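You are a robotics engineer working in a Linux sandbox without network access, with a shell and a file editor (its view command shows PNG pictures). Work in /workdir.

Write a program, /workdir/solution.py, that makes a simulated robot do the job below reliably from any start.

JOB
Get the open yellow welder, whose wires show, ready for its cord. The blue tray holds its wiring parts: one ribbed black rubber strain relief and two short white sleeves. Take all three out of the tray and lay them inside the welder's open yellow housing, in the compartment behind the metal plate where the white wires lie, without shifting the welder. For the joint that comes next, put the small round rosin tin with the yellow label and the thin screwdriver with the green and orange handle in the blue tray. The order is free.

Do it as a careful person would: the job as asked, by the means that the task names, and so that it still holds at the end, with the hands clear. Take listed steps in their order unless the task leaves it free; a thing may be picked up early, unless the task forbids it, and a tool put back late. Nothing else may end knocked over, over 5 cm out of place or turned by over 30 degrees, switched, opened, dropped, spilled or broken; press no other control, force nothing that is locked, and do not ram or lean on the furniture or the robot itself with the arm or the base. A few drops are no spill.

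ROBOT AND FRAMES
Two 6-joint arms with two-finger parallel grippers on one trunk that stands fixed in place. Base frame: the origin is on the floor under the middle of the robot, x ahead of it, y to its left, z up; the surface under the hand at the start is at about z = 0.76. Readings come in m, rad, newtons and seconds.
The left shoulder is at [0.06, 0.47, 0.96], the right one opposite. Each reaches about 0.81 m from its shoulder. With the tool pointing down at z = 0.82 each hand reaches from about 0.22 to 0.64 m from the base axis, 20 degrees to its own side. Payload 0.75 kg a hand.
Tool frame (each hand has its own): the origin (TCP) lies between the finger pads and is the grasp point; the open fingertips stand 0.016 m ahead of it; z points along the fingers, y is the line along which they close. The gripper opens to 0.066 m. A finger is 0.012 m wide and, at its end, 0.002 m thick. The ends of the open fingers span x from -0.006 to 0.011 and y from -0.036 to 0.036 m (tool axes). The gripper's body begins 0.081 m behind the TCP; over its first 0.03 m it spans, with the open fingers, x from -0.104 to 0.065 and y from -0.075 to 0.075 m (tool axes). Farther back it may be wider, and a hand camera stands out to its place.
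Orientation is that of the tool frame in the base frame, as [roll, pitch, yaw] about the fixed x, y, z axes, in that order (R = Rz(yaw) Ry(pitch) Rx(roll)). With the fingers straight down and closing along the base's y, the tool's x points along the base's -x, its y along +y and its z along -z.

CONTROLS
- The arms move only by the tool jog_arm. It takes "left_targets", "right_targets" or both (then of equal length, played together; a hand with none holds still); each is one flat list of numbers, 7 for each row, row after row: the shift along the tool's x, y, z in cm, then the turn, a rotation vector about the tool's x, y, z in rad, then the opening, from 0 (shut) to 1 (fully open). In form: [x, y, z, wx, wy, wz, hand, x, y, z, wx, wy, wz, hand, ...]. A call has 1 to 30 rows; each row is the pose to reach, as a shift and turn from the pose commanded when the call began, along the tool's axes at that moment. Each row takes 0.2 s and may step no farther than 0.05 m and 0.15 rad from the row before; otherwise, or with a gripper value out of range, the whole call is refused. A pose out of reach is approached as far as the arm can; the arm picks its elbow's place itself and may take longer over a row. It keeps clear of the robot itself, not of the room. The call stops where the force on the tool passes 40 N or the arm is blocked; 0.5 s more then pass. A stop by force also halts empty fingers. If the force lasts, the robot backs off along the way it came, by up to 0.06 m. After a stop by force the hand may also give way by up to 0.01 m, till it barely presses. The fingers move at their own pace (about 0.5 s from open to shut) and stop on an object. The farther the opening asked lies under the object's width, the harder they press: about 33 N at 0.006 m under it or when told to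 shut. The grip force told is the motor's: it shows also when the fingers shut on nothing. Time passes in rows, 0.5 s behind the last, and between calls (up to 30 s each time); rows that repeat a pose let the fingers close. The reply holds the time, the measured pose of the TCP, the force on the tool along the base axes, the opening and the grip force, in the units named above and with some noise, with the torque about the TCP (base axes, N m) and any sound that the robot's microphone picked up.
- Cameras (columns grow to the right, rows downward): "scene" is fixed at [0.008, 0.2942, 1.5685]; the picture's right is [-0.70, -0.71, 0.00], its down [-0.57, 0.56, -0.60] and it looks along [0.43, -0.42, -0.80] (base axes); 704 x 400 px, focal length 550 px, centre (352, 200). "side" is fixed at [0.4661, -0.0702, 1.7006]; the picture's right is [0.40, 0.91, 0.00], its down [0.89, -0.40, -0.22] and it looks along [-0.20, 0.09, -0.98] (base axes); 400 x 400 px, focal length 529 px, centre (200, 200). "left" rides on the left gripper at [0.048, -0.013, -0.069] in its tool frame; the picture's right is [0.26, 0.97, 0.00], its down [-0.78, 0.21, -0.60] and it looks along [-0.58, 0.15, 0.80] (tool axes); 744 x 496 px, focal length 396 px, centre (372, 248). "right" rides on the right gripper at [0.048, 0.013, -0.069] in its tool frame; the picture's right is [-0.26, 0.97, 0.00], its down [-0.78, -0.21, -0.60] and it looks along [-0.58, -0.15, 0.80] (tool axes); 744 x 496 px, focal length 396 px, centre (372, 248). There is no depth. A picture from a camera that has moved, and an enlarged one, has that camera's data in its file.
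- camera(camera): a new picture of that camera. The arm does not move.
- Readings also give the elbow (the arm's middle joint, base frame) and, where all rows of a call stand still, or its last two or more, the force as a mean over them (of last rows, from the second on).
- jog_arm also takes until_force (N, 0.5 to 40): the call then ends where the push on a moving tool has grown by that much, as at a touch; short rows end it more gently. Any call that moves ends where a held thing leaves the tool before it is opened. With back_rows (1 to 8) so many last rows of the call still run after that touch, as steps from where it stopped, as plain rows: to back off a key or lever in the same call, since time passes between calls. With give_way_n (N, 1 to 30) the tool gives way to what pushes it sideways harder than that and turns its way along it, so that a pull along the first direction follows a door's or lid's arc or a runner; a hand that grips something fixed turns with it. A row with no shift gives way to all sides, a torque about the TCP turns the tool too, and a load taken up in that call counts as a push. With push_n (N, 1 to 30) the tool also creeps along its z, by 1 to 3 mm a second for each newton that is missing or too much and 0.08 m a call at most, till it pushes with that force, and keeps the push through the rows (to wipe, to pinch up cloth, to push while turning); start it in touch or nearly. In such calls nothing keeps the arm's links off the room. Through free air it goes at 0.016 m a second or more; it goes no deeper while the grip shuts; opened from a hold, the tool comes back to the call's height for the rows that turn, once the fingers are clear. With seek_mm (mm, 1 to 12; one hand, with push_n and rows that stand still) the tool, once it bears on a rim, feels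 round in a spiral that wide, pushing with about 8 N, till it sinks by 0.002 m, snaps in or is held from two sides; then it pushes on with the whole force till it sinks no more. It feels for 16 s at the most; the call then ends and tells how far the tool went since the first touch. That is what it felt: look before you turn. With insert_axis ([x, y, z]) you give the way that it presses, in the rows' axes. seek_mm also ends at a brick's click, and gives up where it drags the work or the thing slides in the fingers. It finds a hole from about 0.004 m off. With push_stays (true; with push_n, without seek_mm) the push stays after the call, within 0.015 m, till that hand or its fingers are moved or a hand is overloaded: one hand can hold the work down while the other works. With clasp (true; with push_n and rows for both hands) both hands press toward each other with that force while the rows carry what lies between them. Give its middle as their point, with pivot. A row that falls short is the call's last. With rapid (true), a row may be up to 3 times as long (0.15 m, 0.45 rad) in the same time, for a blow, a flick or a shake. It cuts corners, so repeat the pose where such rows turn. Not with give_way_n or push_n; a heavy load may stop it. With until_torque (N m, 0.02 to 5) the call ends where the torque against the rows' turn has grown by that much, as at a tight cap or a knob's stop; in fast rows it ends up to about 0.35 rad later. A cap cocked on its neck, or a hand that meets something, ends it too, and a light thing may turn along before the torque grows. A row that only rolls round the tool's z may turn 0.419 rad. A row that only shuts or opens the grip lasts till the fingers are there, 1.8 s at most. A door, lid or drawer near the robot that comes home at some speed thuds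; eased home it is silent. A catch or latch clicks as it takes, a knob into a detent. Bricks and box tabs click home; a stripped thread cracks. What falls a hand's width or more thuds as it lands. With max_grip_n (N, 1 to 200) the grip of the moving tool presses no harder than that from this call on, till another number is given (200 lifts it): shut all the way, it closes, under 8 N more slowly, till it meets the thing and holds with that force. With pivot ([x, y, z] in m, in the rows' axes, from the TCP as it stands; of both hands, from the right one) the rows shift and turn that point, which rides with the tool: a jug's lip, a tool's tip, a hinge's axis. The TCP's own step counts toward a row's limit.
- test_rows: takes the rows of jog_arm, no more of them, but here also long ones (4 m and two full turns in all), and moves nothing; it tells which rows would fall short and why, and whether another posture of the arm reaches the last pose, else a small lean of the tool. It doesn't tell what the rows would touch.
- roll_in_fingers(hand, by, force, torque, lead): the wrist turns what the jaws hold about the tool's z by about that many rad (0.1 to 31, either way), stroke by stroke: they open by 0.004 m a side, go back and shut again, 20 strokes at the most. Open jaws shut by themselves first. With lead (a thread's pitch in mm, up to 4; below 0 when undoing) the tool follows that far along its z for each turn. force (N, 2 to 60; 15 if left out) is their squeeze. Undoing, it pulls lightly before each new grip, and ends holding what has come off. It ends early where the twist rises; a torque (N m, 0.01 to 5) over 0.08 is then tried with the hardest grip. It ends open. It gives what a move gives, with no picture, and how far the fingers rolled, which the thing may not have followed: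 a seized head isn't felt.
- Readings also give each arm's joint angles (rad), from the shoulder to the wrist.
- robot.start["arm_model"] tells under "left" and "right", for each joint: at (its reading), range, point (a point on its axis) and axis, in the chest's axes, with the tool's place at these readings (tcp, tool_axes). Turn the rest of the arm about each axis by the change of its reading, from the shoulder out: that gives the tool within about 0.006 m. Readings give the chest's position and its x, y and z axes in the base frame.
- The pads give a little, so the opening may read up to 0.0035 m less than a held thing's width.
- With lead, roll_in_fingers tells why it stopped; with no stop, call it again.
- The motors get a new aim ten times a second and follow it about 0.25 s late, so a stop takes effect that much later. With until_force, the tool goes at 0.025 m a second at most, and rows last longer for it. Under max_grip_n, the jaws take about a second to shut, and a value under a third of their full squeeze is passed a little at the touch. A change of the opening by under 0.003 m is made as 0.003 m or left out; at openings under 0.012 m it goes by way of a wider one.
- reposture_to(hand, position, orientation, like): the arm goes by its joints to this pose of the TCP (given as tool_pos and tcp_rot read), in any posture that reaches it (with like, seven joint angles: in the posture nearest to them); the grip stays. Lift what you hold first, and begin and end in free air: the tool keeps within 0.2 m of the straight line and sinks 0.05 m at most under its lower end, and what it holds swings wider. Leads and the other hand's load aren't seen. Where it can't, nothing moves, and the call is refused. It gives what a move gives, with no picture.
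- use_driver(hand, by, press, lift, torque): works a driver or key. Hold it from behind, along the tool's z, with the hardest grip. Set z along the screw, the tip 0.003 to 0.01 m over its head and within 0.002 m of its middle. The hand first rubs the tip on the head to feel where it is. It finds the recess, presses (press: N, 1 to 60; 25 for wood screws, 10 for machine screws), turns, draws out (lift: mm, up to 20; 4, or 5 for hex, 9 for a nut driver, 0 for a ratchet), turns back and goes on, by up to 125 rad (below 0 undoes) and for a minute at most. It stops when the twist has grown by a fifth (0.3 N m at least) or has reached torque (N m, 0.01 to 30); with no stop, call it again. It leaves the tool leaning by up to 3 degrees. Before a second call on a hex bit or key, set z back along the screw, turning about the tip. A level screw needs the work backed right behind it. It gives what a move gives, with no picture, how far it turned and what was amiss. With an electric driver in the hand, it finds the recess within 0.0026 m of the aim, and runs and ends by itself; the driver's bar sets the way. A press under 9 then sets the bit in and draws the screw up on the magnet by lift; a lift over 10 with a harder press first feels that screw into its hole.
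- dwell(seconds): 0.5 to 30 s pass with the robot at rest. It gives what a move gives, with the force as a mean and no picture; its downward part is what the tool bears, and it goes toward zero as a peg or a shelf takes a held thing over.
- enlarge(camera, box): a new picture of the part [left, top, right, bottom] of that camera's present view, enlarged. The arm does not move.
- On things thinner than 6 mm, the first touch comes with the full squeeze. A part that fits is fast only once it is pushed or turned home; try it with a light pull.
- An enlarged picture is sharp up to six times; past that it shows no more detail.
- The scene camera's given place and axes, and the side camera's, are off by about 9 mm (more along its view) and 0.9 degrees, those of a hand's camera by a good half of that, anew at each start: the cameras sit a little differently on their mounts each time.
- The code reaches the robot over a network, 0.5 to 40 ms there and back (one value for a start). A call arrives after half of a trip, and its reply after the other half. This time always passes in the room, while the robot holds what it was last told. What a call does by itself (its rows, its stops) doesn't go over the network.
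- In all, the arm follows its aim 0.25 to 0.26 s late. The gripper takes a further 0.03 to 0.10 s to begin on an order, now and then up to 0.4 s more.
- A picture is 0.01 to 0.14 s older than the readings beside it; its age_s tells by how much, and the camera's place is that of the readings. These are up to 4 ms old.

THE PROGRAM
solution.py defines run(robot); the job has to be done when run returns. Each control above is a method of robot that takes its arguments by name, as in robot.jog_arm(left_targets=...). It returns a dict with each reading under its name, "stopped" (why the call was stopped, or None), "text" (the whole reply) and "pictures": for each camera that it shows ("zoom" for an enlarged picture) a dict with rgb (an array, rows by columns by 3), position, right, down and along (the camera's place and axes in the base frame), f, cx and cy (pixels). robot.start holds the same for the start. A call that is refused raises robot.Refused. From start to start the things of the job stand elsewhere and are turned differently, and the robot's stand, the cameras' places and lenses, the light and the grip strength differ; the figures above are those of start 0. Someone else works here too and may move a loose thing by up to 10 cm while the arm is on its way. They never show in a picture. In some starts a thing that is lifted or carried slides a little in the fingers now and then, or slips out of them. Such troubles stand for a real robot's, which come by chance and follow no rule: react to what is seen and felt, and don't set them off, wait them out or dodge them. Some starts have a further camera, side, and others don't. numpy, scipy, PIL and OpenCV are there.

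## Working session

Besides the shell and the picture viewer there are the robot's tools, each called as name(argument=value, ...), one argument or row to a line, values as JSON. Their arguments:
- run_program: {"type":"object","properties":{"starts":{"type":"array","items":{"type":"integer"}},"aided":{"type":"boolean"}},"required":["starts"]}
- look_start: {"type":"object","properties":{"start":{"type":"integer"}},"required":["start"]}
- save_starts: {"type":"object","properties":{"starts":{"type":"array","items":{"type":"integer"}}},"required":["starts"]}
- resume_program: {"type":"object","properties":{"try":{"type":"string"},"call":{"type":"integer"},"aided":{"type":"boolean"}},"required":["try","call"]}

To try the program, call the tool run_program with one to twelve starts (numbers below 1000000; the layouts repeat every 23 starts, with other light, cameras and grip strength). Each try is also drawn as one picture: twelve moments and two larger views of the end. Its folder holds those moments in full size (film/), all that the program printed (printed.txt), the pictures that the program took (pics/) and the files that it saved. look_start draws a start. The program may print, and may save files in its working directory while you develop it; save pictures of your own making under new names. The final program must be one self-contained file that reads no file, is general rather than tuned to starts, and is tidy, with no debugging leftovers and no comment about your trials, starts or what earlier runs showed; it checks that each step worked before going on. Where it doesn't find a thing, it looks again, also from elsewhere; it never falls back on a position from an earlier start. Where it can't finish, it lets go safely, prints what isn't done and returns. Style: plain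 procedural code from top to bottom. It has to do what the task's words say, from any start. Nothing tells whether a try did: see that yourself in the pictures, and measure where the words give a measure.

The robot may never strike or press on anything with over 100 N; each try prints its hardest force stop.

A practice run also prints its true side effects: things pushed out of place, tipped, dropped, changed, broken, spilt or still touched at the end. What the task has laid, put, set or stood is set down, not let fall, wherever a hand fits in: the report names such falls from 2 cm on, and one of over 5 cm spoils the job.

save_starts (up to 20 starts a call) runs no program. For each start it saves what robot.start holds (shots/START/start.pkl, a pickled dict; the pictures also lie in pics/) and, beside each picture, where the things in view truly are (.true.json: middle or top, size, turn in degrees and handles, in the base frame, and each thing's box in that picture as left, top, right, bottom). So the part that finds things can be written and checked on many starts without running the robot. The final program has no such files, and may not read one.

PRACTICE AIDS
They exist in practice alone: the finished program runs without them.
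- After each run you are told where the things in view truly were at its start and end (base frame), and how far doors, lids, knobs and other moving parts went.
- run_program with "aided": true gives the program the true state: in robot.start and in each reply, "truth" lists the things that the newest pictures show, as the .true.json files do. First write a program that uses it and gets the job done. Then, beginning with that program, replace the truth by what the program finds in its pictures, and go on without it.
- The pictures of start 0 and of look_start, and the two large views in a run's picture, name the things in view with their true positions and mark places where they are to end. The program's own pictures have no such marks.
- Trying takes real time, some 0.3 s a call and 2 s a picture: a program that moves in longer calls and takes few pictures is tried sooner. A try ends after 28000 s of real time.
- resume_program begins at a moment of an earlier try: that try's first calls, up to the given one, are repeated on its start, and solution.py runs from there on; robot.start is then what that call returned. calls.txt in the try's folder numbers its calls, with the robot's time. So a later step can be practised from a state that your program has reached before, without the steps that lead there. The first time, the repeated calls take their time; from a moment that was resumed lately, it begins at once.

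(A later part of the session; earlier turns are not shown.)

```bash
cd /workdir && wc -l src/*.py dev/*.py && cat src/p1_arm.py
```

```text
   294 src/p1_arm.py
   212 src/p2_calib.py
   254 src/p3_vision.py
   249 src/p4_plan.py
    24 dev/align.py
    29 dev/align2.py
    24 dev/align3.py
    24 dev/base.py
    26 dev/dbg.py
    18 dev/e1.py
    21 dev/e2.py
    17 dev/e3.py
    18 dev/e4.py
    21 dev/e5.py
    19 dev/e6.py
    48 dev/e7.py
    25 dev/e8.py
    26 dev/kin.py
    36 dev/lib0.py
    20 dev/lib1.py
    30 dev/load.py
   115 dev/m0.py
     9 dev/mont.py
    17 dev/plot.py
    83 dev/sfm.py
    31 dev/sweep.py
    10 dev/t1.py
    28 dev/t2.py
    18 dev/t3.py
    11 dev/t4.py
    28 dev/t5.py
    22 dev/t6.py
    37 dev/t7.py
    18 dev/t8.py
    29 dev/t9.py
  1891 total
"""Lays the wiring parts in the open welder, then the rosin tin and the screwdriver in the tray.

Lengths are in metres. Both arms first calibrate themselves with their own cameras; after that all
poses are in one frame, in which the table top lies at z = TABLE. A tool pose (p, R) is the point
between the fingertips and the tool's axes.
"""
import cv2
import numpy as np
from scipy.spatial import cKDTree
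from scipy.spatial.transform import Rotation

TABLE = 0.76
JOINTS = [0, 1, 3, 4, 5, 6]             # the readings hold a seventh, unused entry
FULL_GAP = 0.066
TIP = np.array([0.003, 0.0, 0.016])     # between the fingertips, from the TCP
UP = np.array([0.0, 0.0, 1.0])
MAX_STRETCH = 0.95                      # in a straighter arm the joints' friction reads as an overload


# ---------------------------------------------------------------- geometry

def rot(vector):
    return cv2.Rodrigues(np.asarray(vector, float))[0]


def rotvec(matrix):
    return Rotation.from_matrix(matrix).as_rotvec()


def unit(vector):
    return np.asarray(vector, float) / np.linalg.norm(vector)


def heading(yaw):
    return np.array([np.cos(yaw), np.sin(yaw), 0.0])


def wrap(angle, period=2 * np.pi):
    return (angle + period / 2) % period - period / 2


def pointing_down(yaw=0.0, lean=0.0, roll=0.0):
    """Tool axes with the fingers down. The camera looks toward yaw, and lean swings the tips that way."""
    return Rotation.from_euler('xyz', np.stack(np.broadcast_arrays(roll, np.pi - lean, yaw), -1)).as_matrix()


# ---------------------------------------------------------------- kinematics

def forward(arm, q):
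    """Position, axes and Jacobian of the tool at the joint angles q."""
    turn, shift, points, axes = np.eye(3), np.zeros(3), [], []
    for point, axis, angle in zip(arm['points'], arm['axes'], q - arm['at']):
        points.append(turn @ point + shift)
        axes.append(turn @ axis)
        step = rot(axis * angle)
        shift = shift + turn @ (point - step @ point)
        turn = turn @ step
    p, axes = turn @ arm['tip'] + shift, np.array(axes)
    return p, turn @ arm['tool'], np.vstack([np.cross(axes, p - np.array(points)).T, axes.T])


def inverse(arm, p, R, seed):
    """Joint angles near seed that put the tool at p, R; None if there are none."""
    q = np.array(seed, float)
    for _ in range(30):
        p_now, R_now, J = forward(arm, q)
        error = np.r_[p - p_now, rotvec(R @ R_now.T)]
        if np.abs(error).max() < 2e-6:
            return q
        step = np.linalg.solve(J.T @ J + 1e-6 * np.eye(6), J.T @ error)
        q = np.clip(q + step * min(1.0, 0.4 / np.abs(step).max()), *arm['range'].T)
    return None


def stretch(arm, p, R):
    """How far the wrist is from the shoulder, as a share of the straight arm's length."""
    return np.linalg.norm(p + R @ arm['wrist'] - arm['points'][1], axis=-1) / arm['length']


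def posture(arm, p, R):
    """Joint angles for a pose with the elbow up and every joint clear of its limits, or None."""
    shoulder, wrist = arm['points'][1], p + R @ arm['wrist']
    if not 0.4 < stretch(arm, p, R) < MAX_STRETCH:
        return None
    seed = np.array([0.0, 0.6, 1.2, 0.0, 1.3, 0.0])
    bearing = np.arctan2(*(wrist - shoulder)[1::-1])
    seed[0] = bearing * arm['axes'][0, 2]
    _, R_seed, J = forward(arm, seed)
    twist = (R_seed.T @ R)[:2, :2]
    seed[5] = np.arctan2(twist[1, 0] - twist[0, 1], np.trace(twist)) * (J[3:, 5] @ R_seed[:, 2])
    q = inverse(arm, p, R, seed)
    if q is None or abs(q[3]) > 1.4 or not 0.3 < q[4] < 1.9 or abs(q[5]) > 2.85:
        return None
    return q


def make_arm(start, hand):
    model, picture = start['arm_model'][hand], start['pictures'][hand]
    chest = np.array([0.0, 0.0, start['chest position'][2]])
    points = np.array(model['point'])[JOINTS] + chest
    tool = Rotation.from_matrix(np.array(model['tool_axes']).T).as_matrix()
    tip = np.array(model['tcp']) + chest + tool @ TIP
    p, R = read_pose(start, hand)
    arm = {
        'hand': hand, 'side': 1 if hand == 'left' else -1, 'points': points, 'tip': tip, 'tool': tool,
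        'axes': np.array([unit(axis) for axis in np.array(model['axis'])[JOINTS]]),
        'at': np.array(model['at'])[JOINTS], 'range': np.array(model['range'])[JOINTS],
        'wrist': tool.T @ (points[4] - tip),
        'length': np.linalg.norm(points[2] - points[1]) + np.linalg.norm(points[4] - points[2]),
        'eye': R.T @ (picture['position'] - p), 'eye_axes': R.T @ picture_axes(picture),
        'offsets': np.zeros(6), 'mount': np.zeros(6), 'lift': 0.0, 'gap_asked': FULL_GAP,
        # Friction holds a moving joint behind its command by sag + or - slack. Both are tracked.
        'band': np.array([[0, 2.5], [-13, 19], [2, 8], [0, 3], [-3, 3], [0, 3]]) * 1e-3,
        'band_cov': np.array([np.diag(np.square(s)) for s in
                              [[1.5, 1], [8, 5], [6, 2], [2, 1], [3, 1], [2, 1]]]) * 1e-6,
    }
    take_readings(arm, start)
    arm['command'], arm['in_step'] = arm['motors'].copy(), False
    return arm


def read_pose(reply, hand):
    R = Rotation.from_euler('xyz', reply[hand + '_tcp_rot']).as_matrix()
    return reply[hand + '_tool_pos'] + R @ TIP, R


def picture_axes(picture):
    return Rotation.from_matrix(np.c_[picture['right'], picture['down'], picture['along']]).as_matrix()


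def take_readings(arm, reply):
    hand = arm['hand']
    coarse = np.array(reply[hand + '_joint angles'])[JOINTS]
    p, R = read_pose(reply, hand)
    fine = inverse(arm, p + arm['lift'] * UP, R, coarse)
    arm['motors'] = coarse if fine is None else fine
    arm['p'], arm['R'], _ = forward(arm, arm['motors'] + arm['offsets'])
    arm['gap'] = reply[hand + '_finger_gap']


# ---------------------------------------------------------------- motion

def play(robot, arm, commands, **options):
    """Sends joint commands as rows of jog_arm. False if the arm was stopped on the way."""
    commands = list(commands)
    while commands:
        p0, R0, _ = forward(arm, arm['command'])
        rows, last, p_last, R_last = [], arm['command'], p0, R0
        while commands and len(rows) < 30 * 7:
            for parts in range(1, 50):
                q = last + (commands[0] - last) / parts
                p, R, _ = forward(arm, q)
                if np.linalg.norm(p - p_last) < 0.045 and np.linalg.norm(rotvec(R_last.T @ R)) < 0.14:
                    break
            if parts == 1:
                commands.pop(0)
            shift = R0.T @ (p - R @ TIP - p0) + TIP
            rows += [*(100 * shift), *rotvec(R0.T @ R), np.clip(arm['gap_asked'] / FULL_GAP, 0, 1)]
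            last, p_last, R_last = q, p, R
        reply = robot.jog_arm(**{arm['hand'] + '_targets': [float(x) for x in rows]}, **options)
        take_readings(arm, reply)
        if reply['stopped'] or 'out of reach' in reply['text']:
            arm['command'], arm['in_step'] = arm['motors'].copy(), False
            return False
        arm['command'] = last
    return True


def learn_friction(arm, directions, travel):
    """Kalman update of each joint's sag and slack from where it came to rest."""
    drifts, noises = [0.002, 0.015, 0.015, 0.004, 0.004, 0.004], [0.0012, 0.002, 0.003, 0.004, 0.004, 0.004]
    lags = arm['command'] - arm['motors']
    for band, cov, way, lag, drift, noise in zip(arm['band'], arm['band_cov'], directions, lags, drifts, noises):
        cov[0, 0] += drift ** 2 * (0.005 + min(travel, 0.4) ** 2)
        if way:
            h = np.array([1.0, way])
            gain = cov @ h / (h @ cov @ h + noise ** 2)
            band += gain * np.clip(lag - h @ band, -0.012, 0.012)
            band[1] = max(band[1], 0.001)
            cov -= np.outer(gain, h @ cov)


def follow(robot, arm, path, free):
    """Follows true joint angles, leading each joint by its friction. Only free moves teach the friction."""
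    lead, commands, directions = arm['command'] - arm['motors'], [], np.zeros(6)
    for before, after in zip(path, path[1:]):
        turning = np.abs(after - before) > 0.0007
        directions = np.where(turning, np.sign(after - before), directions)
        idle = np.where([0, 1, 1, 0, 0, 0], lead, arm['band'][:, 0])
        needed = np.where(turning, arm['band'][:, 0] + directions * arm['band'][:, 1], idle)
        if np.abs(needed - lead).max() > 0.012 and (not commands or np.abs(after - before).max() < 0.04):
            commands += [before - arm['offsets'] + lead + share * (needed - lead) for share in (0.5, 0.8)]
        lead = needed
        commands.append(after - arm['offsets'] + lead)
    arrived = play(robot, arm, commands + commands[-1:])
    if arrived and free and arm['in_step']:
        learn_friction(arm, directions * turning, np.abs(path[-1] - path[0]).max())
    return arrived


def joint_path(arm, waypoints, step):
    """True joint angles along straight lines through the waypoints, or None if one is out of reach."""
    path, p0 = [arm['motors'] + arm['offsets']], arm['p']
    for p, R in waypoints:
        q0, q1 = path[-1], posture(arm, p, R)
        if q1 is None:
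            q1 = inverse(arm, p, R, q0)
            if q1 is None or q1[2] < 0.45:
                return None
        count = int(max(1, np.ceil(np.linalg.norm(p - p0) / step), np.ceil(np.abs(q1 - q0).max() / 0.11)))
        for share in np.arange(1, count + 1) / count:
            blend = q0 + (q1 - q0) * share
            q = inverse(arm, p0 + (p - p0) * share, forward(arm, blend)[1], blend)
            path.append(blend if q is None or q[2] < 0.45 else q)
        p0 = p
    return path


def move(robot, arm, waypoints, step=0.03, free=True):
    """Moves the tool along straight lines through (p, R) waypoints, going on once after a stop."""
    path = joint_path(arm, waypoints, step)
    if path is None:
        return False
    if follow(robot, arm, path, free):
        return True
    here = arm['motors'] + arm['offsets']
    nearest = np.argmin(np.linalg.norm(np.array(path) - here, axis=1))
    return follow(robot, arm, [here] + path[min(nearest + 1, len(path) - 1):], free)


def shift(robot, arm, p, step=0.006, free=True):
    """Brings the fingertips to a near point with the three large joints, as the wrist's joints stick and slip."""
    for _ in range(2):
        path, p0 = [arm['motors'] + arm['offsets']], arm['p']
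        count = int(np.linalg.norm(p - p0) / step) + 1
        for share in np.arange(1, count + 1) / count:
            q = path[-1].copy()
            for _ in range(3):
                p_now, _, J = forward(arm, q)
                q[:3] += np.linalg.solve(J[:3, :3], p0 + (p - p0) * share - p_now)
            path.append(q)
        if follow(robot, arm, path, free):
            return True
    return False


def home_in(robot, arm, p, drop=0.003, tries=3):
    """Corrects the fingertips' place over p in free air, sinking a little each time so the shoulder keeps its way."""
    for _ in range(tries):
        if np.linalg.norm((arm['p'] - p)[:2]) < 0.0012:
            break
        shift(robot, arm, np.r_[p[:2], max(p[2], arm['p'][2] - drop)])


def set_gap(robot, arm, gap):
    """Moves the fingers, with the shoulder eased off first so that they do not drag on what they touch."""
    eased = arm['motors'] + arm['band'][:, 0] - [0, 0.6 * arm['band'][1, 1], 0, 0, 0, 0]
    if abs(eased - arm['command'])[1] > 0.01:
        play(robot, arm, [(arm['command'] + eased) / 2, eased])
    arm['gap_asked'] = gap
    play(robot, arm, [arm['command']] * 3)
    if abs(arm['gap'] - gap) > 0.001:
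        play(robot, arm, [arm['command']])


def get_in_step(robot, arm):
    """Commands the present posture by its absolute value, as rows are relative and a stop resets their origin."""
    if not arm['in_step']:
        q = arm['motors'] + arm['band'][:, 0]
        p, R, _ = forward(arm, q)
        try:
            take_readings(arm, robot.reposture_to(
                hand=arm['hand'], position=(p - R @ TIP - arm['lift'] * UP).tolist(),
                orientation=Rotation.from_matrix(R).as_euler('xyz').tolist(), like=np.insert(q, 2, 0.0).tolist()))
            arm['command'], arm['in_step'] = q, True
        except robot.Refused:
            pass


def travel(robot, arm, p, R, height=TABLE + 0.085):
    """Goes to a pose by rising to at least this height, crossing over and coming down."""
    waypoints = [(np.r_[arm['p'][:2], height], arm['R'])] if arm['p'][2] < height - 0.002 else []
    if waypoints and not arm['in_step']:
        move(robot, arm, [waypoints.pop()])
    get_in_step(robot, arm)
    if p[2] < height:
        waypoints.append((np.r_[p[:2], height], R))
    return move(robot, arm, waypoints + [(p, R)])


def park(robot, arm):
    p = np.array([0.32, 0.33 * arm['side'], 1.0])
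    if np.linalg.norm(arm['p'] - p) > 0.03:
        travel(robot, arm, p, pointing_down(-0.4 * arm['side']), TABLE + 0.12)
```

```bash
cd /workdir && cat src/p2_calib.py
```

```text
# ---------------------------------------------------------------- pictures

def eye_pose(arm, q, mount):
    """Place and axes of a hand's camera, and their derivative (turn, shift) by joints and mount."""
    p, R, J = forward(arm, q)
    place = p + R @ (arm['eye'] + mount[:3])
    by_joints = np.vstack([J[3:], J[:3] + np.cross(J[3:].T, place - p).T])
    by_mount = np.block([[np.zeros((3, 3)), R], [R, np.zeros((3, 3))]])
    return place, R @ rot(mount[3:]) @ arm['eye_axes'], by_joints, by_mount


def finger_points(gap, lengths):
    """Corners of both fingers' sections at these lengths back from the tips: [finger, length, corner, xyz]."""
    back = np.asarray(lengths, float)[:, None]
    wide = np.where([0, 0, 1, 1], 0.0057 + 0.19 * back, -0.0057 - 0.36 * back)
    across = gap / 2 + np.where([0, 1, 1, 0], 0.0026 + 0.47 * np.minimum(back, 0.054), 0.1 * back)
    return np.array([np.stack([wide, side * across, 0 * wide - back], -1) for side in (-1, 1)])


def update_view(view):
    """Sets a hand picture's camera pose and its mask of pixels that the fingers leave free."""
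    arm = view['arm']
    q = view['motors'] + arm['offsets']
    view['place'], view['axes'], _, _ = eye_pose(arm, q, arm['mount'])
    view['p'], view['R'], _ = forward(arm, q)
    free = np.full(view['rgb'].shape[:2], 255, np.uint8)
    for finger in finger_points(view['gap'], [0.0, 0.054, 0.066]):
        outline = project(view, view['p'] + finger.reshape(-1, 3) @ view['R'].T)
        cv2.fillConvexPoly(free, cv2.convexHull(outline.round().astype(np.int32)), 0)
    margin = 9 if arm['mount'].any() else 41
    view['free'] = cv2.erode(free, np.ones((margin, margin), np.uint8))
    return view


def snap(robot, arm):
    picture = robot.camera(camera=arm['hand'])['pictures'][arm['hand']]
    R = picture_axes(picture) @ arm['eye_axes'].T
    motors = inverse(arm, picture['position'] - R @ arm['eye'] + arm['lift'] * UP, R, arm['motors'])
    K = np.array([[picture['f'], 0, picture['cx'] - 0.5], [0, picture['f'], picture['cy'] - 0.5], [0, 0, 1]])
    return update_view({'arm': arm, 'rgb': picture['rgb'], 'K': K, 'gap': arm['gap'],
                        'motors': arm['motors'] if motors is None else motors})


def project(view, points):
    seen = (np.asarray(points) - view['place']) @ view['axes'] @ view['K'].T
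    return seen[..., :2] / np.maximum(seen[..., 2:], 1e-3)


def unproject(view, pixels, z):
    """Where the rays through these pixels meet the level z."""
    pixels = np.asarray(pixels, float)
    rays = np.concatenate([pixels, np.ones_like(pixels[..., :1])], -1) @ (view['axes'] @ np.linalg.inv(view['K'])).T
    return view['place'] + rays * (z - view['place'][2]) / np.minimum(rays[..., 2:], -1e-3)


def from_above(view, image, corner, cell, shape, z):
    """The image as a map of the level z, with rows along x and columns along y, and its mask of seen cells."""
    origin = np.r_[corner[:2], z] - view['place']
    H = view['K'] @ view['axes'].T @ np.c_[[0, cell, 0], [cell, 0, 0], origin]
    flags = cv2.WARP_INVERSE_MAP
    seen = cv2.warpPerspective(view['free'], H, shape[::-1], flags=flags | cv2.INTER_NEAREST) > 0
    seen &= H[2, 0] * np.arange(shape[1]) + H[2, 1] * np.arange(shape[0])[:, None] + H[2, 2] > 0.02
    return cv2.warpPerspective(image, H, shape[::-1], flags=flags | cv2.INTER_LINEAR), seen


def viewing_pose(arm, target, distance, yaw, outward=0.0, sideways=0.0):
    """Tool pose that shows the target ahead of the fingers, leaning outward as far as the reach needs."""
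    sight = arm['eye_axes'] @ unit([0.0, -0.3, 1.0])
    away = unit((target - arm['points'][1]) * [1, 1, 0])
    for lean in np.arange(outward, 0.9, 0.09):
        R = rot(np.cross(away, UP) * lean + away * sideways) @ pointing_down(yaw)
        p = target - R @ (arm['eye'] + distance * sight)
        if posture(arm, p, R) is not None:
            return p, R
    return None


# ---------------------------------------------------------------- self-calibration

def table_features(view):
    """SIFT features of the picture as seen from above: places on the table, pixels, descriptors."""
    cell, z = 0.0007, TABLE + 0.01
    corner = unproject(view, [view['K'][0, 2], 170], z)[:2] - 0.315
    grey = cv2.GaussianBlur(cv2.cvtColor(view['rgb'], cv2.COLOR_RGB2GRAY).astype(np.float32), (0, 0), 0.7)
    above, seen = from_above(view, 255 * (grey / 255) ** 0.65, corner, cell, (900, 900), z)
    above, sift = above.astype(np.uint8), cv2.SIFT_create(nfeatures=2500, contrastThreshold=0.01)
    found = sift.detect(above, cv2.erode(seen.astype(np.uint8), np.ones((13, 13), np.uint8)))
    spots = list({spot.pt: spot for spot in found if spot.size < 14}.values())
    for spot in spots:
        spot.angle = 0
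    spots, descriptors = sift.compute(above, spots)
    places = np.array([[*(corner + cell * np.array(spot.pt[::-1])), z] for spot in spots]).reshape(-1, 3)
    return places, project(view, places), descriptors


def feature_tracks(views):
    """Features that several pictures share, as arrays: picture number, point number, pixel."""
    features = [table_features(view) for view in views]
    parent = {}

    def root(key):
        while parent.setdefault(key, key) != key:
            key = parent[key]
        return key

    for i, (places_i, pixels_i, looks_i) in enumerate(features):
        for j, (places_j, pixels_j, looks_j) in enumerate(features[:i]):
            if min(len(places_i), len(places_j)) < 20:
                continue
            near = np.abs(places_i[:, None, 0] - places_j[:, 0]) < 0.06
            near &= np.abs(places_i[:, None, 1] - places_j[:, 1]) < 0.06
            pairs = cv2.BFMatcher().knnMatch(looks_i, looks_j, 2, mask=near.astype(np.uint8))
            pairs = np.array([(m[0].queryIdx, m[0].trainIdx) for m in pairs
                              if len(m) == 2 and m[0].distance < 0.75 * m[1].distance])
            if len(pairs) < 15:
                continue
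            _, agree = cv2.findEssentialMat(pixels_i[pairs[:, 0]], pixels_j[pairs[:, 1]], views[i]['K'],
                                            cv2.RANSAC, 0.999, 1.2)
            if agree is not None and agree.sum() >= 12:
                for a, b in pairs[agree[:, 0] > 0]:
                    parent[root((i, a))] = root((j, b))
    groups = {}
    for key in list(parent):
        groups.setdefault(root(key), []).append(key)
    tracks = [group for group in groups.values() if len({i for i, _ in group}) == len(group)]
    sightings = [(i, n, *features[i][1][k]) for n, track in enumerate(tracks) for i, k in track]
    sightings = np.array(sightings).reshape(-1, 4)
    return sightings[:, 0].astype(int), sightings[:, 1].astype(int), sightings[:, 2:]


def sum_by(index, values, count):
    total = np.zeros((count,) + values.shape[1:])
    np.add.at(total, index, values)
    return total


def calibrate(arms, views):
    """Bundle adjustment of both arms' joint offsets and camera mounts. True if it rests on enough points."""
    which, point, pixels = feature_tracks(views)
    if len(which) < 100:
        return False
    n, count = len(views), point.max() + 1
    places = np.array([unproject(views[i], pixel, TABLE + 0.01) for i, pixel in zip(which, pixels)])
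    X = sum_by(point, places, count) / np.bincount(point)[:, None]
    K = np.array([view['K'] for view in views])[which]
    # Unknowns: offsets and mount of each arm, the table's height, each picture's rounding of the joints.
    spread = np.r_[np.tile([0.01, 0.015, 0.015, 0.04, 0.04, 0.08] + [0.004] * 3 + [0.007] * 3, 2),
                   0.002, [0.0005] * 6 * n]
    x = np.zeros(len(spread))
    for round_ in range(36):
        G, eyes, axes = np.zeros((n, 6, len(x))), np.zeros((n, 3)), np.zeros((n, 3, 3))
        for i, view in enumerate(views):
            a, own = 12 * (view['arm'] is arms[1]), slice(25 + 6 * i, 31 + 6 * i)
            eyes[i], axes[i], by_joints, by_mount = eye_pose(view['arm'], view['motors'] + x[a:a + 6] + x[own],
                                                             x[a + 6:a + 12])
            G[i, :, a:a + 6], G[i, :, a + 6:a + 12], G[i, :, own], G[i, 5, 24] = by_joints, by_mount, by_joints, 1
        rays = X[point] - eyes[which] - x[24] * UP
        P = np.einsum('nij,nkj->nik', K, axes[which])
        seen = np.einsum('nij,nj->ni', P, rays)
        miss = seen[:, :2] / seen[:, 2:] - pixels
        by_point = (P[:, :2] - (miss + pixels)[:, :, None] * P[:, 2:]) / seen[:, 2:, None]
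        by_eye = np.concatenate([np.cross(by_point, rays[:, None]), -by_point], 2)
        weight = 4 / (1 + (miss ** 2).sum(1) / max(0.6, 25 * 0.75 ** round_) ** 2)
        H_point = sum_by(point, np.einsum('n,nai,naj->nij', weight, by_point, by_point), count) + 1e3 * np.eye(3)
        g_point = sum_by(point, np.einsum('n,nai,na->ni', weight, by_point, miss), count)
        if round_ >= 12:
            # Most points lie on the table top: those close to it are drawn onto it.
            height, width = X[:, 2] - TABLE, max(0.001, 0.006 * 0.85 ** (round_ - 12))
            pull = 1 / width ** 2 / (1 + (height / width) ** 2) ** 2
            H_point[:, 2, 2] += pull
            g_point[:, 2] += pull * height
        H_eye = sum_by(which, np.einsum('n,nai,naj->nij', weight, by_eye, by_eye), n)
        g_eye = sum_by(which, np.einsum('n,nai,na->ni', weight, by_eye, miss), n).ravel()
        cross = np.zeros((count, n, 6, 3))
        cross[point, which] = np.einsum('n,nai,naj->nij', weight, by_eye, by_point)
        cross, inverted = cross.reshape(count, 6 * n, 3), np.linalg.inv(H_point)
        reduced = -np.tensordot(cross @ inverted, cross, ([0, 2], [0, 2]))
        for i in range(n):
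            reduced[6 * i:6 * i + 6, 6 * i:6 * i + 6] += H_eye[i]
        G = G.reshape(6 * n, -1)
        gradient = G.T @ (g_eye - np.einsum('pij,pj->i', cross @ inverted, g_point)) + x / spread ** 2
        change = -np.linalg.solve(G.T @ reduced @ G + np.diag(spread ** -2.0), gradient)
        X -= np.einsum('pij,pj->pi', inverted, g_point + np.einsum('pij,i->pj', cross, G @ change))
        x += change
    for a, arm in zip((0, 12), arms):
        arm['offsets'], arm['mount'] = x[a:a + 6].copy(), x[a + 6:a + 12].copy()
        arm['points'], arm['tip'] = arm['points'] + x[24] * UP, arm['tip'] + x[24] * UP
        arm['lift'] += x[24]
        arm['p'], arm['R'], _ = forward(arm, arm['motors'] + arm['offsets'])
    for view in views:
        update_view(view)
    good = np.bincount(which, np.linalg.norm(miss, axis=1) < 1.2, minlength=n)
    DEBUG.update(x=x, good=good, X=X, miss=miss, cov=np.linalg.inv(G.T @ reduced @ G + np.diag(spread ** -2.0)))
    return all(sum(g >= 15 for g, view in zip(good, views) if view['arm'] is arm) >= 5 for arm in arms)


def survey(robot, arm, turn=0.0):
    """Pictures of the table from many wrist postures, for the calibration and for finding the things."""
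    views = []
    for x, y, distance, yaw, outward, sideways in [
            (0.42, 0.22, 0.36, 55, -15, 0), (0.44, 0.12, 0.25, 30, 10, 22), (0.42, 0.05, 0.36, -10, -10, -10),
            (0.46, 0.07, 0.22, -25, 25, -5), (0.41, 0.10, 0.22, -60, -12, 15), (0.46, 0.00, 0.30, -85, 5, -22),
            (0.43, 0.07, 0.23, -120, 20, 15), (0.44, 0.16, 0.33, -150, -15, 0)]:
        side = arm['side']
        pose = viewing_pose(arm, np.array([x, side * y, TABLE]), distance, side * np.radians(yaw) + turn,
                            np.radians(outward), side * np.radians(sideways))
        if pose is not None and move(robot, arm, [pose], step=0.04):
            views.append(snap(robot, arm))
    park(robot, arm)
    return views
```

```bash
cd /workdir && cat src/p3_vision.py
```

```text
# ---------------------------------------------------------------- shapes of the things

def block(x0, x1, y0, y1, z0, z1):
    return np.array([[x, y, z] for x in (x0, x1) for y in (y0, y1) for z in (z0, z1)])


def rod(*sections):
    """Outline points of a round body along x, from (x, radius) sections."""
    angles = np.arange(12) * np.pi / 6
    return np.array([[x, radius * np.cos(a), radius * np.sin(a)] for x, radius in sections for a in angles])


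def disc(*sections):
    """Outline points of an upright round body, from (z, radius) sections."""
    angles = np.arange(32) * np.pi / 16
    return np.array([[radius * np.cos(a), radius * np.sin(a), z] for z, radius in sections for a in angles])


def slab(half_x, half_y, radius, z):
    """Outline points of a level rectangle with round corners."""
    return np.array([[sx * (half_x - radius + radius * np.cos(a)), sy * (half_y - radius + radius * np.sin(a)), z]
                     for sx in (-1, 1) for sy in (-1, 1) for a in np.linspace(0, np.pi / 2, 4)])


def tilted(points):
    """Welder points, given from the plane of its rim, which rises toward the handle's end."""
    return np.asarray(points, float) @ rot([-0.12, 0, 0]).T + [0, 0, 0.0295]


# Each shape is a list of convex pieces with their colour. The welder's origin lies under the middle of
# its compartment, with y toward the metal plate; its foot points along -x. The tray is long along x.
# The round things have their origin on their axis, 'rest' above what they lie on.
SHAPES = {
    'tray': {'needs': 0.68, 'period': np.pi, 'level': 0.018, 'cell': 0.002, 'rest': 0.0, 'pieces': [
        ('blue', np.vstack([slab(0.0655, 0.0455, 0.01, 0.025), slab(0.0645, 0.044, 0.008, 0.0)]))]},
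    'welder': {'needs': 0.5, 'period': 2 * np.pi, 'level': 0.028, 'cell': 0.002, 'rest': 0.0, 'pieces': [
        ('yellow', tilted(np.vstack([slab(0.0595, 0.0232, 0.004, 0.0), slab(0.056, 0.022, 0.004, -0.016)]) - [0.029, 0, 0])),
        ('yellow', tilted(block(-0.0255, 0.0305, -0.0228, 0.025, -0.025, -0.002))),
        ('yellow', tilted([[0.017 * np.cos(a), y, -0.016 * np.sin(a)]
                           for y in (-0.122, -0.02) for a in np.linspace(0, np.pi, 7)]))], 'ignored': [
        tilted(block(-0.033, 0.033, 0.0235, 0.07, -0.02, 0.027)), tilted(block(-0.07, 0.018, -0.01, 0.01, 0.0, 0.0))]},
    'tin': {'needs': 0.55, 'period': 0.0, 'level': 0.021, 'cell': 0.002, 'rest': 0.0, 'pieces': [
        ('pale', disc((0.006, 0.028), (0.015, 0.032), (0.023, 0.0323)))]},
    'screwdriver': {'needs': 0.45, 'period': 2 * np.pi, 'level': 0.0, 'cell': 0.001, 'rest': 0.007, 'pieces': [
        ('green', rod((-0.066, 0.006), (-0.058, 0.0078), (-0.04, 0.0075), (-0.025, 0.0055))),
        ('orange', rod((-0.024, 0.0055), (-0.005, 0.004))),
        ('pale', rod((-0.004, 0.002), (0.069, 0.0018)))]},
    'sleeve': {'needs': 0.45, 'period': np.pi, 'level': 0.0, 'cell': 0.0007, 'rest': 0.0025, 'pieces': [
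        ('white', rod((-0.0125, 0.0025), (0.0125, 0.0025)))]},
    'strain relief': {'needs': 0.33, 'period': 2 * np.pi, 'level': 0.0, 'cell': 0.001, 'rest': 0.0075, 'pieces': [
        ('black', rod((-0.022, 0.003), (0.001, 0.0058))), ('black', rod((0.001, 0.007), (0.008, 0.007))),
        ('black', rod((0.008, 0.0036), (0.022, 0.0036)))]},
}
PARTS = {'sleeve': 2, 'strain relief': 1}
TRAY_FLOOR, TRAY_INSIDE = 0.0038, np.array([0.0615, 0.0415])
WORK_AREA = np.array([[0.2, -0.48], [0.62, 0.48]])


def thing_at(kind, p, yaw):
    return {'kind': kind, 'p': np.array(p, float), 'yaw': yaw}


def to_world(thing, points):
    return thing['p'] + np.asarray(points) @ rot([0, 0, thing['yaw']]).T


def to_local(thing, points):
    return (np.asarray(points) - thing['p']) @ rot([0, 0, thing['yaw']])


# ---------------------------------------------------------------- finding the things

def ramp(values, low, high):
    return np.clip((values - low) / (high - low), 0, 1)


def colour_cast(views):
    """A camera's colour cast, from the dark grey mat."""
    pixels = np.vstack([view['rgb'][view['free'] > 0][::7] for view in views]).astype(float) + 1
    bright = pixels.mean(1)
    mat = (np.ptp(pixels, axis=1) < 0.35 * bright) & (bright < np.median(bright))
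    cast = pixels[mat].mean(0)
    return (cast / cast.mean() / [0.98, 0.98, 1.04]).astype(np.float32)


def colour(view, name):
    """How well each pixel fits a colour, from -1 to 1, and 0 on the fingers."""
    if 'colours' not in view:
        rgb = cv2.GaussianBlur(view['rgb'].astype(np.float32), (0, 0), 0.7)
        clipped = ramp(rgb.min(2), 215, 245)[..., None]
        r, g, b = np.moveaxis(rgb / (view['arm']['cast'] * (1 - clipped) + clipped), 2, 0)
        top, low = np.maximum(np.maximum(r, g), b) + 8, np.minimum(np.minimum(r, g), b)
        mat = min(np.percentile(low[view['free'] > 0], 25), 70) + 6
        blue = ramp((b - r) / top, 0.11, 0.21) * ramp((b - g) / top, -0.02, 0.04)
        yellow = ramp((np.minimum(r, g) - b) / top, 0.17, 0.31) * ramp(g / r.clip(1), 0.6, 0.72)
        yellow = np.maximum(yellow, ramp(rgb[..., :2].min(2), 225, 245) * ramp(np.minimum(r, g) - b, 12, 35))
        neutral = (1 - ramp((b - r) / top, 0.07, 0.17)) * (1 - ramp((r - b) / top, 0.17, 0.31))
        shares = {
            'blue': blue, 'yellow': yellow, 'white': neutral * ramp(low, 90, 130),
            'black': (1 - ramp(b - r, 14, 30)) * (1 - ramp(r - b, 25, 50)) * (1 - ramp(low, 120, 170)),
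            'pale': (1 - blue) * ramp(top / mat, 1.7, 2.3) * (1 - ramp((r - b) / top, 0.3, 0.45)),
            'green': ramp((g - r) / top, 0.12, 0.24) * ramp((g - b) / top, -0.02, 0.05),
            'orange': ramp((r - b) / top, 0.2, 0.35) * ramp((r - g) / top, 0.06, 0.16)}
        view['colours'] = {key: np.where(view['free'] > 0, 2 * share - 1, 0).astype(np.float32)
                           for key, share in shares.items()}
    return view['colours'][name]


def paint(shape, outlines):
    """Mask of the union of the convex hulls of these sets of pixels."""
    mask = np.zeros(shape, np.uint8)
    for outline in outlines:
        cv2.fillConvexPoly(mask, cv2.convexHull((outline * 16).round().astype(np.int32)), 1, shift=4)
    return mask


def candidates(kind, views, z, low, high, count):
    """The poses between the corners low and high at which the views, seen from above, best show a shape."""
    shape = SHAPES[kind]
    cell, pieces = shape['cell'], shape['pieces']
    radius = int(max(np.linalg.norm(points[:, :2], axis=1).max() for _, points in pieces) / cell) + 6
    corner, size = low - radius * cell, tuple(((high - low) / cell).astype(int) + 2 * radius)
    maps = {}
    for name in {name for name, _ in pieces}:
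        seen = [from_above(view, colour(view, name), corner, cell, size, z + shape['level']) for view in views]
        maps[name] = sum(image * mask for image, mask in seen) / np.maximum(sum(mask for _, mask in seen), 1)
    best, yaws = np.full(size, -9.0, np.float32), np.zeros(size)
    for yaw in np.arange(0, max(shape['period'], 0.01), min(0.26, 6.0 / radius)):
        score = 0
        for name, image in maps.items():
            inside = paint((2 * radius + 1,) * 2, [(points @ rot([0, 0, yaw]).T)[:, 1::-1] / cell + radius
                                                   for own, points in pieces if own == name])
            around = cv2.dilate(inside, np.ones((11, 11))) - cv2.dilate(inside, np.ones((3, 3)))
            template = (inside / inside.sum() - around / around.sum()) / 2 / len(maps)
            score = score + cv2.filter2D(image.astype(np.float32), -1, template, borderType=cv2.BORDER_CONSTANT)
        yaws[score > best] = yaw
        best = np.maximum(best, score)
    best, yaws, found = best[radius:-radius, radius:-radius].copy(), yaws[radius:-radius, radius:-radius], []
    while len(found) < count and best.max() > 0.35:
        i, j = np.unravel_index(best.argmax(), best.shape)
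        found.append(thing_at(kind, [*(low + cell * np.array([i, j])), z], yaws[i, j]))
        for along in np.linspace(-0.7, 0.7, 9) * radius:
            centre = np.array([i, j]) + along * heading(yaws[i, j])[:2]
            cv2.circle(best, centre[::-1].astype(int).tolist(), radius // 4, -9, -1)
    return found


def outlines(thing, view):
    """The thing's silhouette in a picture: a part of the picture, and a mask in it for each colour."""
    shape = SHAPES[thing['kind']]
    pieces = [(name, project(view, to_world(thing, points)).clip(-2000, 2000)) for name, points in shape['pieces']]
    pixels, size = np.vstack([pixels for _, pixels in pieces]), np.array(view['free'].shape[::-1])
    low = np.clip(pixels.min(0) - 14, 0, size - 2).astype(int)
    high = np.clip(pixels.max(0) + 15, low + 1, size).astype(int)
    ignored = paint((high - low)[::-1], [project(view, to_world(thing, points)).clip(-2000, 2000) - low
                                         for points in shape.get('ignored', [])])
    masks = {name: paint(ignored.shape, [pixels - low for own, pixels in pieces if own == name]) & ~ignored
             for name in {name for name, _ in pieces}}
    return (slice(low[1], high[1]), slice(low[0], high[0])), masks


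def overlap(thing, views):
    return sum(float(np.vdot(colour(view, name)[part], mask)) for view in views
               for part, masks in [outlines(thing, view)] for name, mask in masks.items())


def fit(thing, views, height=False):
    """The pose near a guess at which the shape covers its colours best, with how well it then fits."""
    kind, shape = thing['kind'], SHAPES[thing['kind']]
    radius = max(np.linalg.norm(points[:, :2], axis=1).max() for _, points in shape['pieces'])
    ways = np.diag([1.0, 1.0, 1.0, 1.5 / radius])[[0, 1] + [2] * height + [3] * (shape['period'] > 0)]
    pose, step, best = np.r_[thing['p'], thing['yaw']], 2 * shape['cell'], overlap(thing, views)
    while step > 0.00015:
        trials = pose + step * np.vstack([ways, -ways])
        scores = [overlap(thing_at(kind, trial[:3], trial[3]), views) for trial in trials]
        if max(scores) > best:
            pose, best = trials[np.argmax(scores)], max(scores)
        else:
            step /= 2
    thing, sums = thing_at(kind, pose[:3], wrap(pose[3])), np.zeros(5)
    for view in views:
        part, masks = outlines(thing, view)
        free = view['free'][part] > 0
        for name, mask in masks.items():
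            around = (cv2.dilate(mask, np.ones((21, 21))) - cv2.dilate(mask, np.ones((7, 7)))) * free
            share = (colour(view, name)[part] + 1) / 2
            sums[:4] += np.vdot(share, mask * free), (mask * free).sum(), np.vdot(share, around), around.sum()
        pixels = project(view, to_world(thing, np.vstack([points for _, points in shape['pieces']])))
        columns, rows = np.clip(pixels, -1, view['free'].shape[::-1]).astype(int).T + 1
        sums[4] = max(sums[4], np.mean(np.pad(view['free'], 1)[rows, columns] > 0))
    thing['match'] = sums[0] / max(sums[1], 1) - sums[2] / max(sums[3], 1)
    thing['seen'] = sums[4]
    return thing


def in_tray(world, points, margin=0.0):
    return (np.abs(to_local(world['tray'], points)[..., :2]) < TRAY_INSIDE - margin).all(-1)


def in_housing(world, points):
    x, y, _ = np.moveaxis(to_local(world['welder'], points), -1, 0)
    return (np.abs(x + 0.029) < 0.058) & (np.abs(y) < 0.0215)


def in_compartment(world, point):
    return in_housing(world, point) and to_local(world['welder'], point)[0] > -0.021


def support(world, points):
    """Height of the table, or of the floor or rim of the tray or the housing, under these points."""
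    height = np.full(np.shape(points)[:-1], TABLE)
    if 'tray' in world:
        height = np.where(in_tray(world, points, -0.0035), TABLE + 0.025, height)
        height = np.where(in_tray(world, points), TABLE + TRAY_FLOOR, height)
    if 'welder' in world:
        height = np.where(in_housing(world, points), TABLE + 0.0117 - 0.12 * to_local(world['welder'], points)[..., 1], height)
    return height


def find(kind, views, world, centre, span):
    """The things of a kind that the views show within span of the centre, the best match first."""
    low, high = np.maximum(centre[:2] - span, WORK_AREA[0]), np.minimum(centre[:2] + span, WORK_AREA[1])
    rest, found = SHAPES[kind]['rest'], []
    z = TABLE + rest + (TRAY_FLOOR if kind in PARTS else 0.0)
    for thing in candidates(kind, views, z, low, high, 8 if kind in PARTS else 2) if (low < high).all() else []:
        if kind not in ('tray', 'welder'):
            floor = support(world, thing['p'])
            level = rest + (TABLE + TRAY_FLOOR if floor > TABLE + 0.02 else floor)
            thing['p'] = np.mean([unproject(view, project(view, thing['p']), level) for view in views], 0)
        thing = fit(thing, views)
        if thing['match'] > SHAPES[kind]['needs'] and thing['seen'] > 0.5 and plausible(thing, world):
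            found.append(thing)
    found.sort(key=lambda thing: -thing['match'])
    return [thing for i, thing in enumerate(found)
            if all(np.linalg.norm(thing['p'] - other['p']) > 0.004 for other in found[:i])]


def plausible(thing, world):
    """False for a wiring part that is rather a piece of a larger thing or the dark gap between two."""
    if thing['kind'] not in PARTS:
        return True
    p = thing['p']
    x, y, _ = to_local(world['welder'], p)
    if in_housing(world, p):
        return x < -0.009 or abs(np.sin(thing['yaw'] - world['welder']['yaw'])) < 0.7
    if any(np.linalg.norm(balls_of([world[kind]])[:, :2] - p[:2], axis=1).min() < 0.004
           for kind in ('tin', 'screwdriver') if kind in world):
        return False
    if in_tray(world, p):
        return True
    on_welder = abs(x) < 0.04 and 0 < y < 0.19 or abs(x) < 0.024 and -0.13 < y < 0 or -0.095 < x < 0.037 and abs(y) < 0.028
    return thing['kind'] == 'sleeve' and not on_welder and not in_tray(world, p, -0.005)
```

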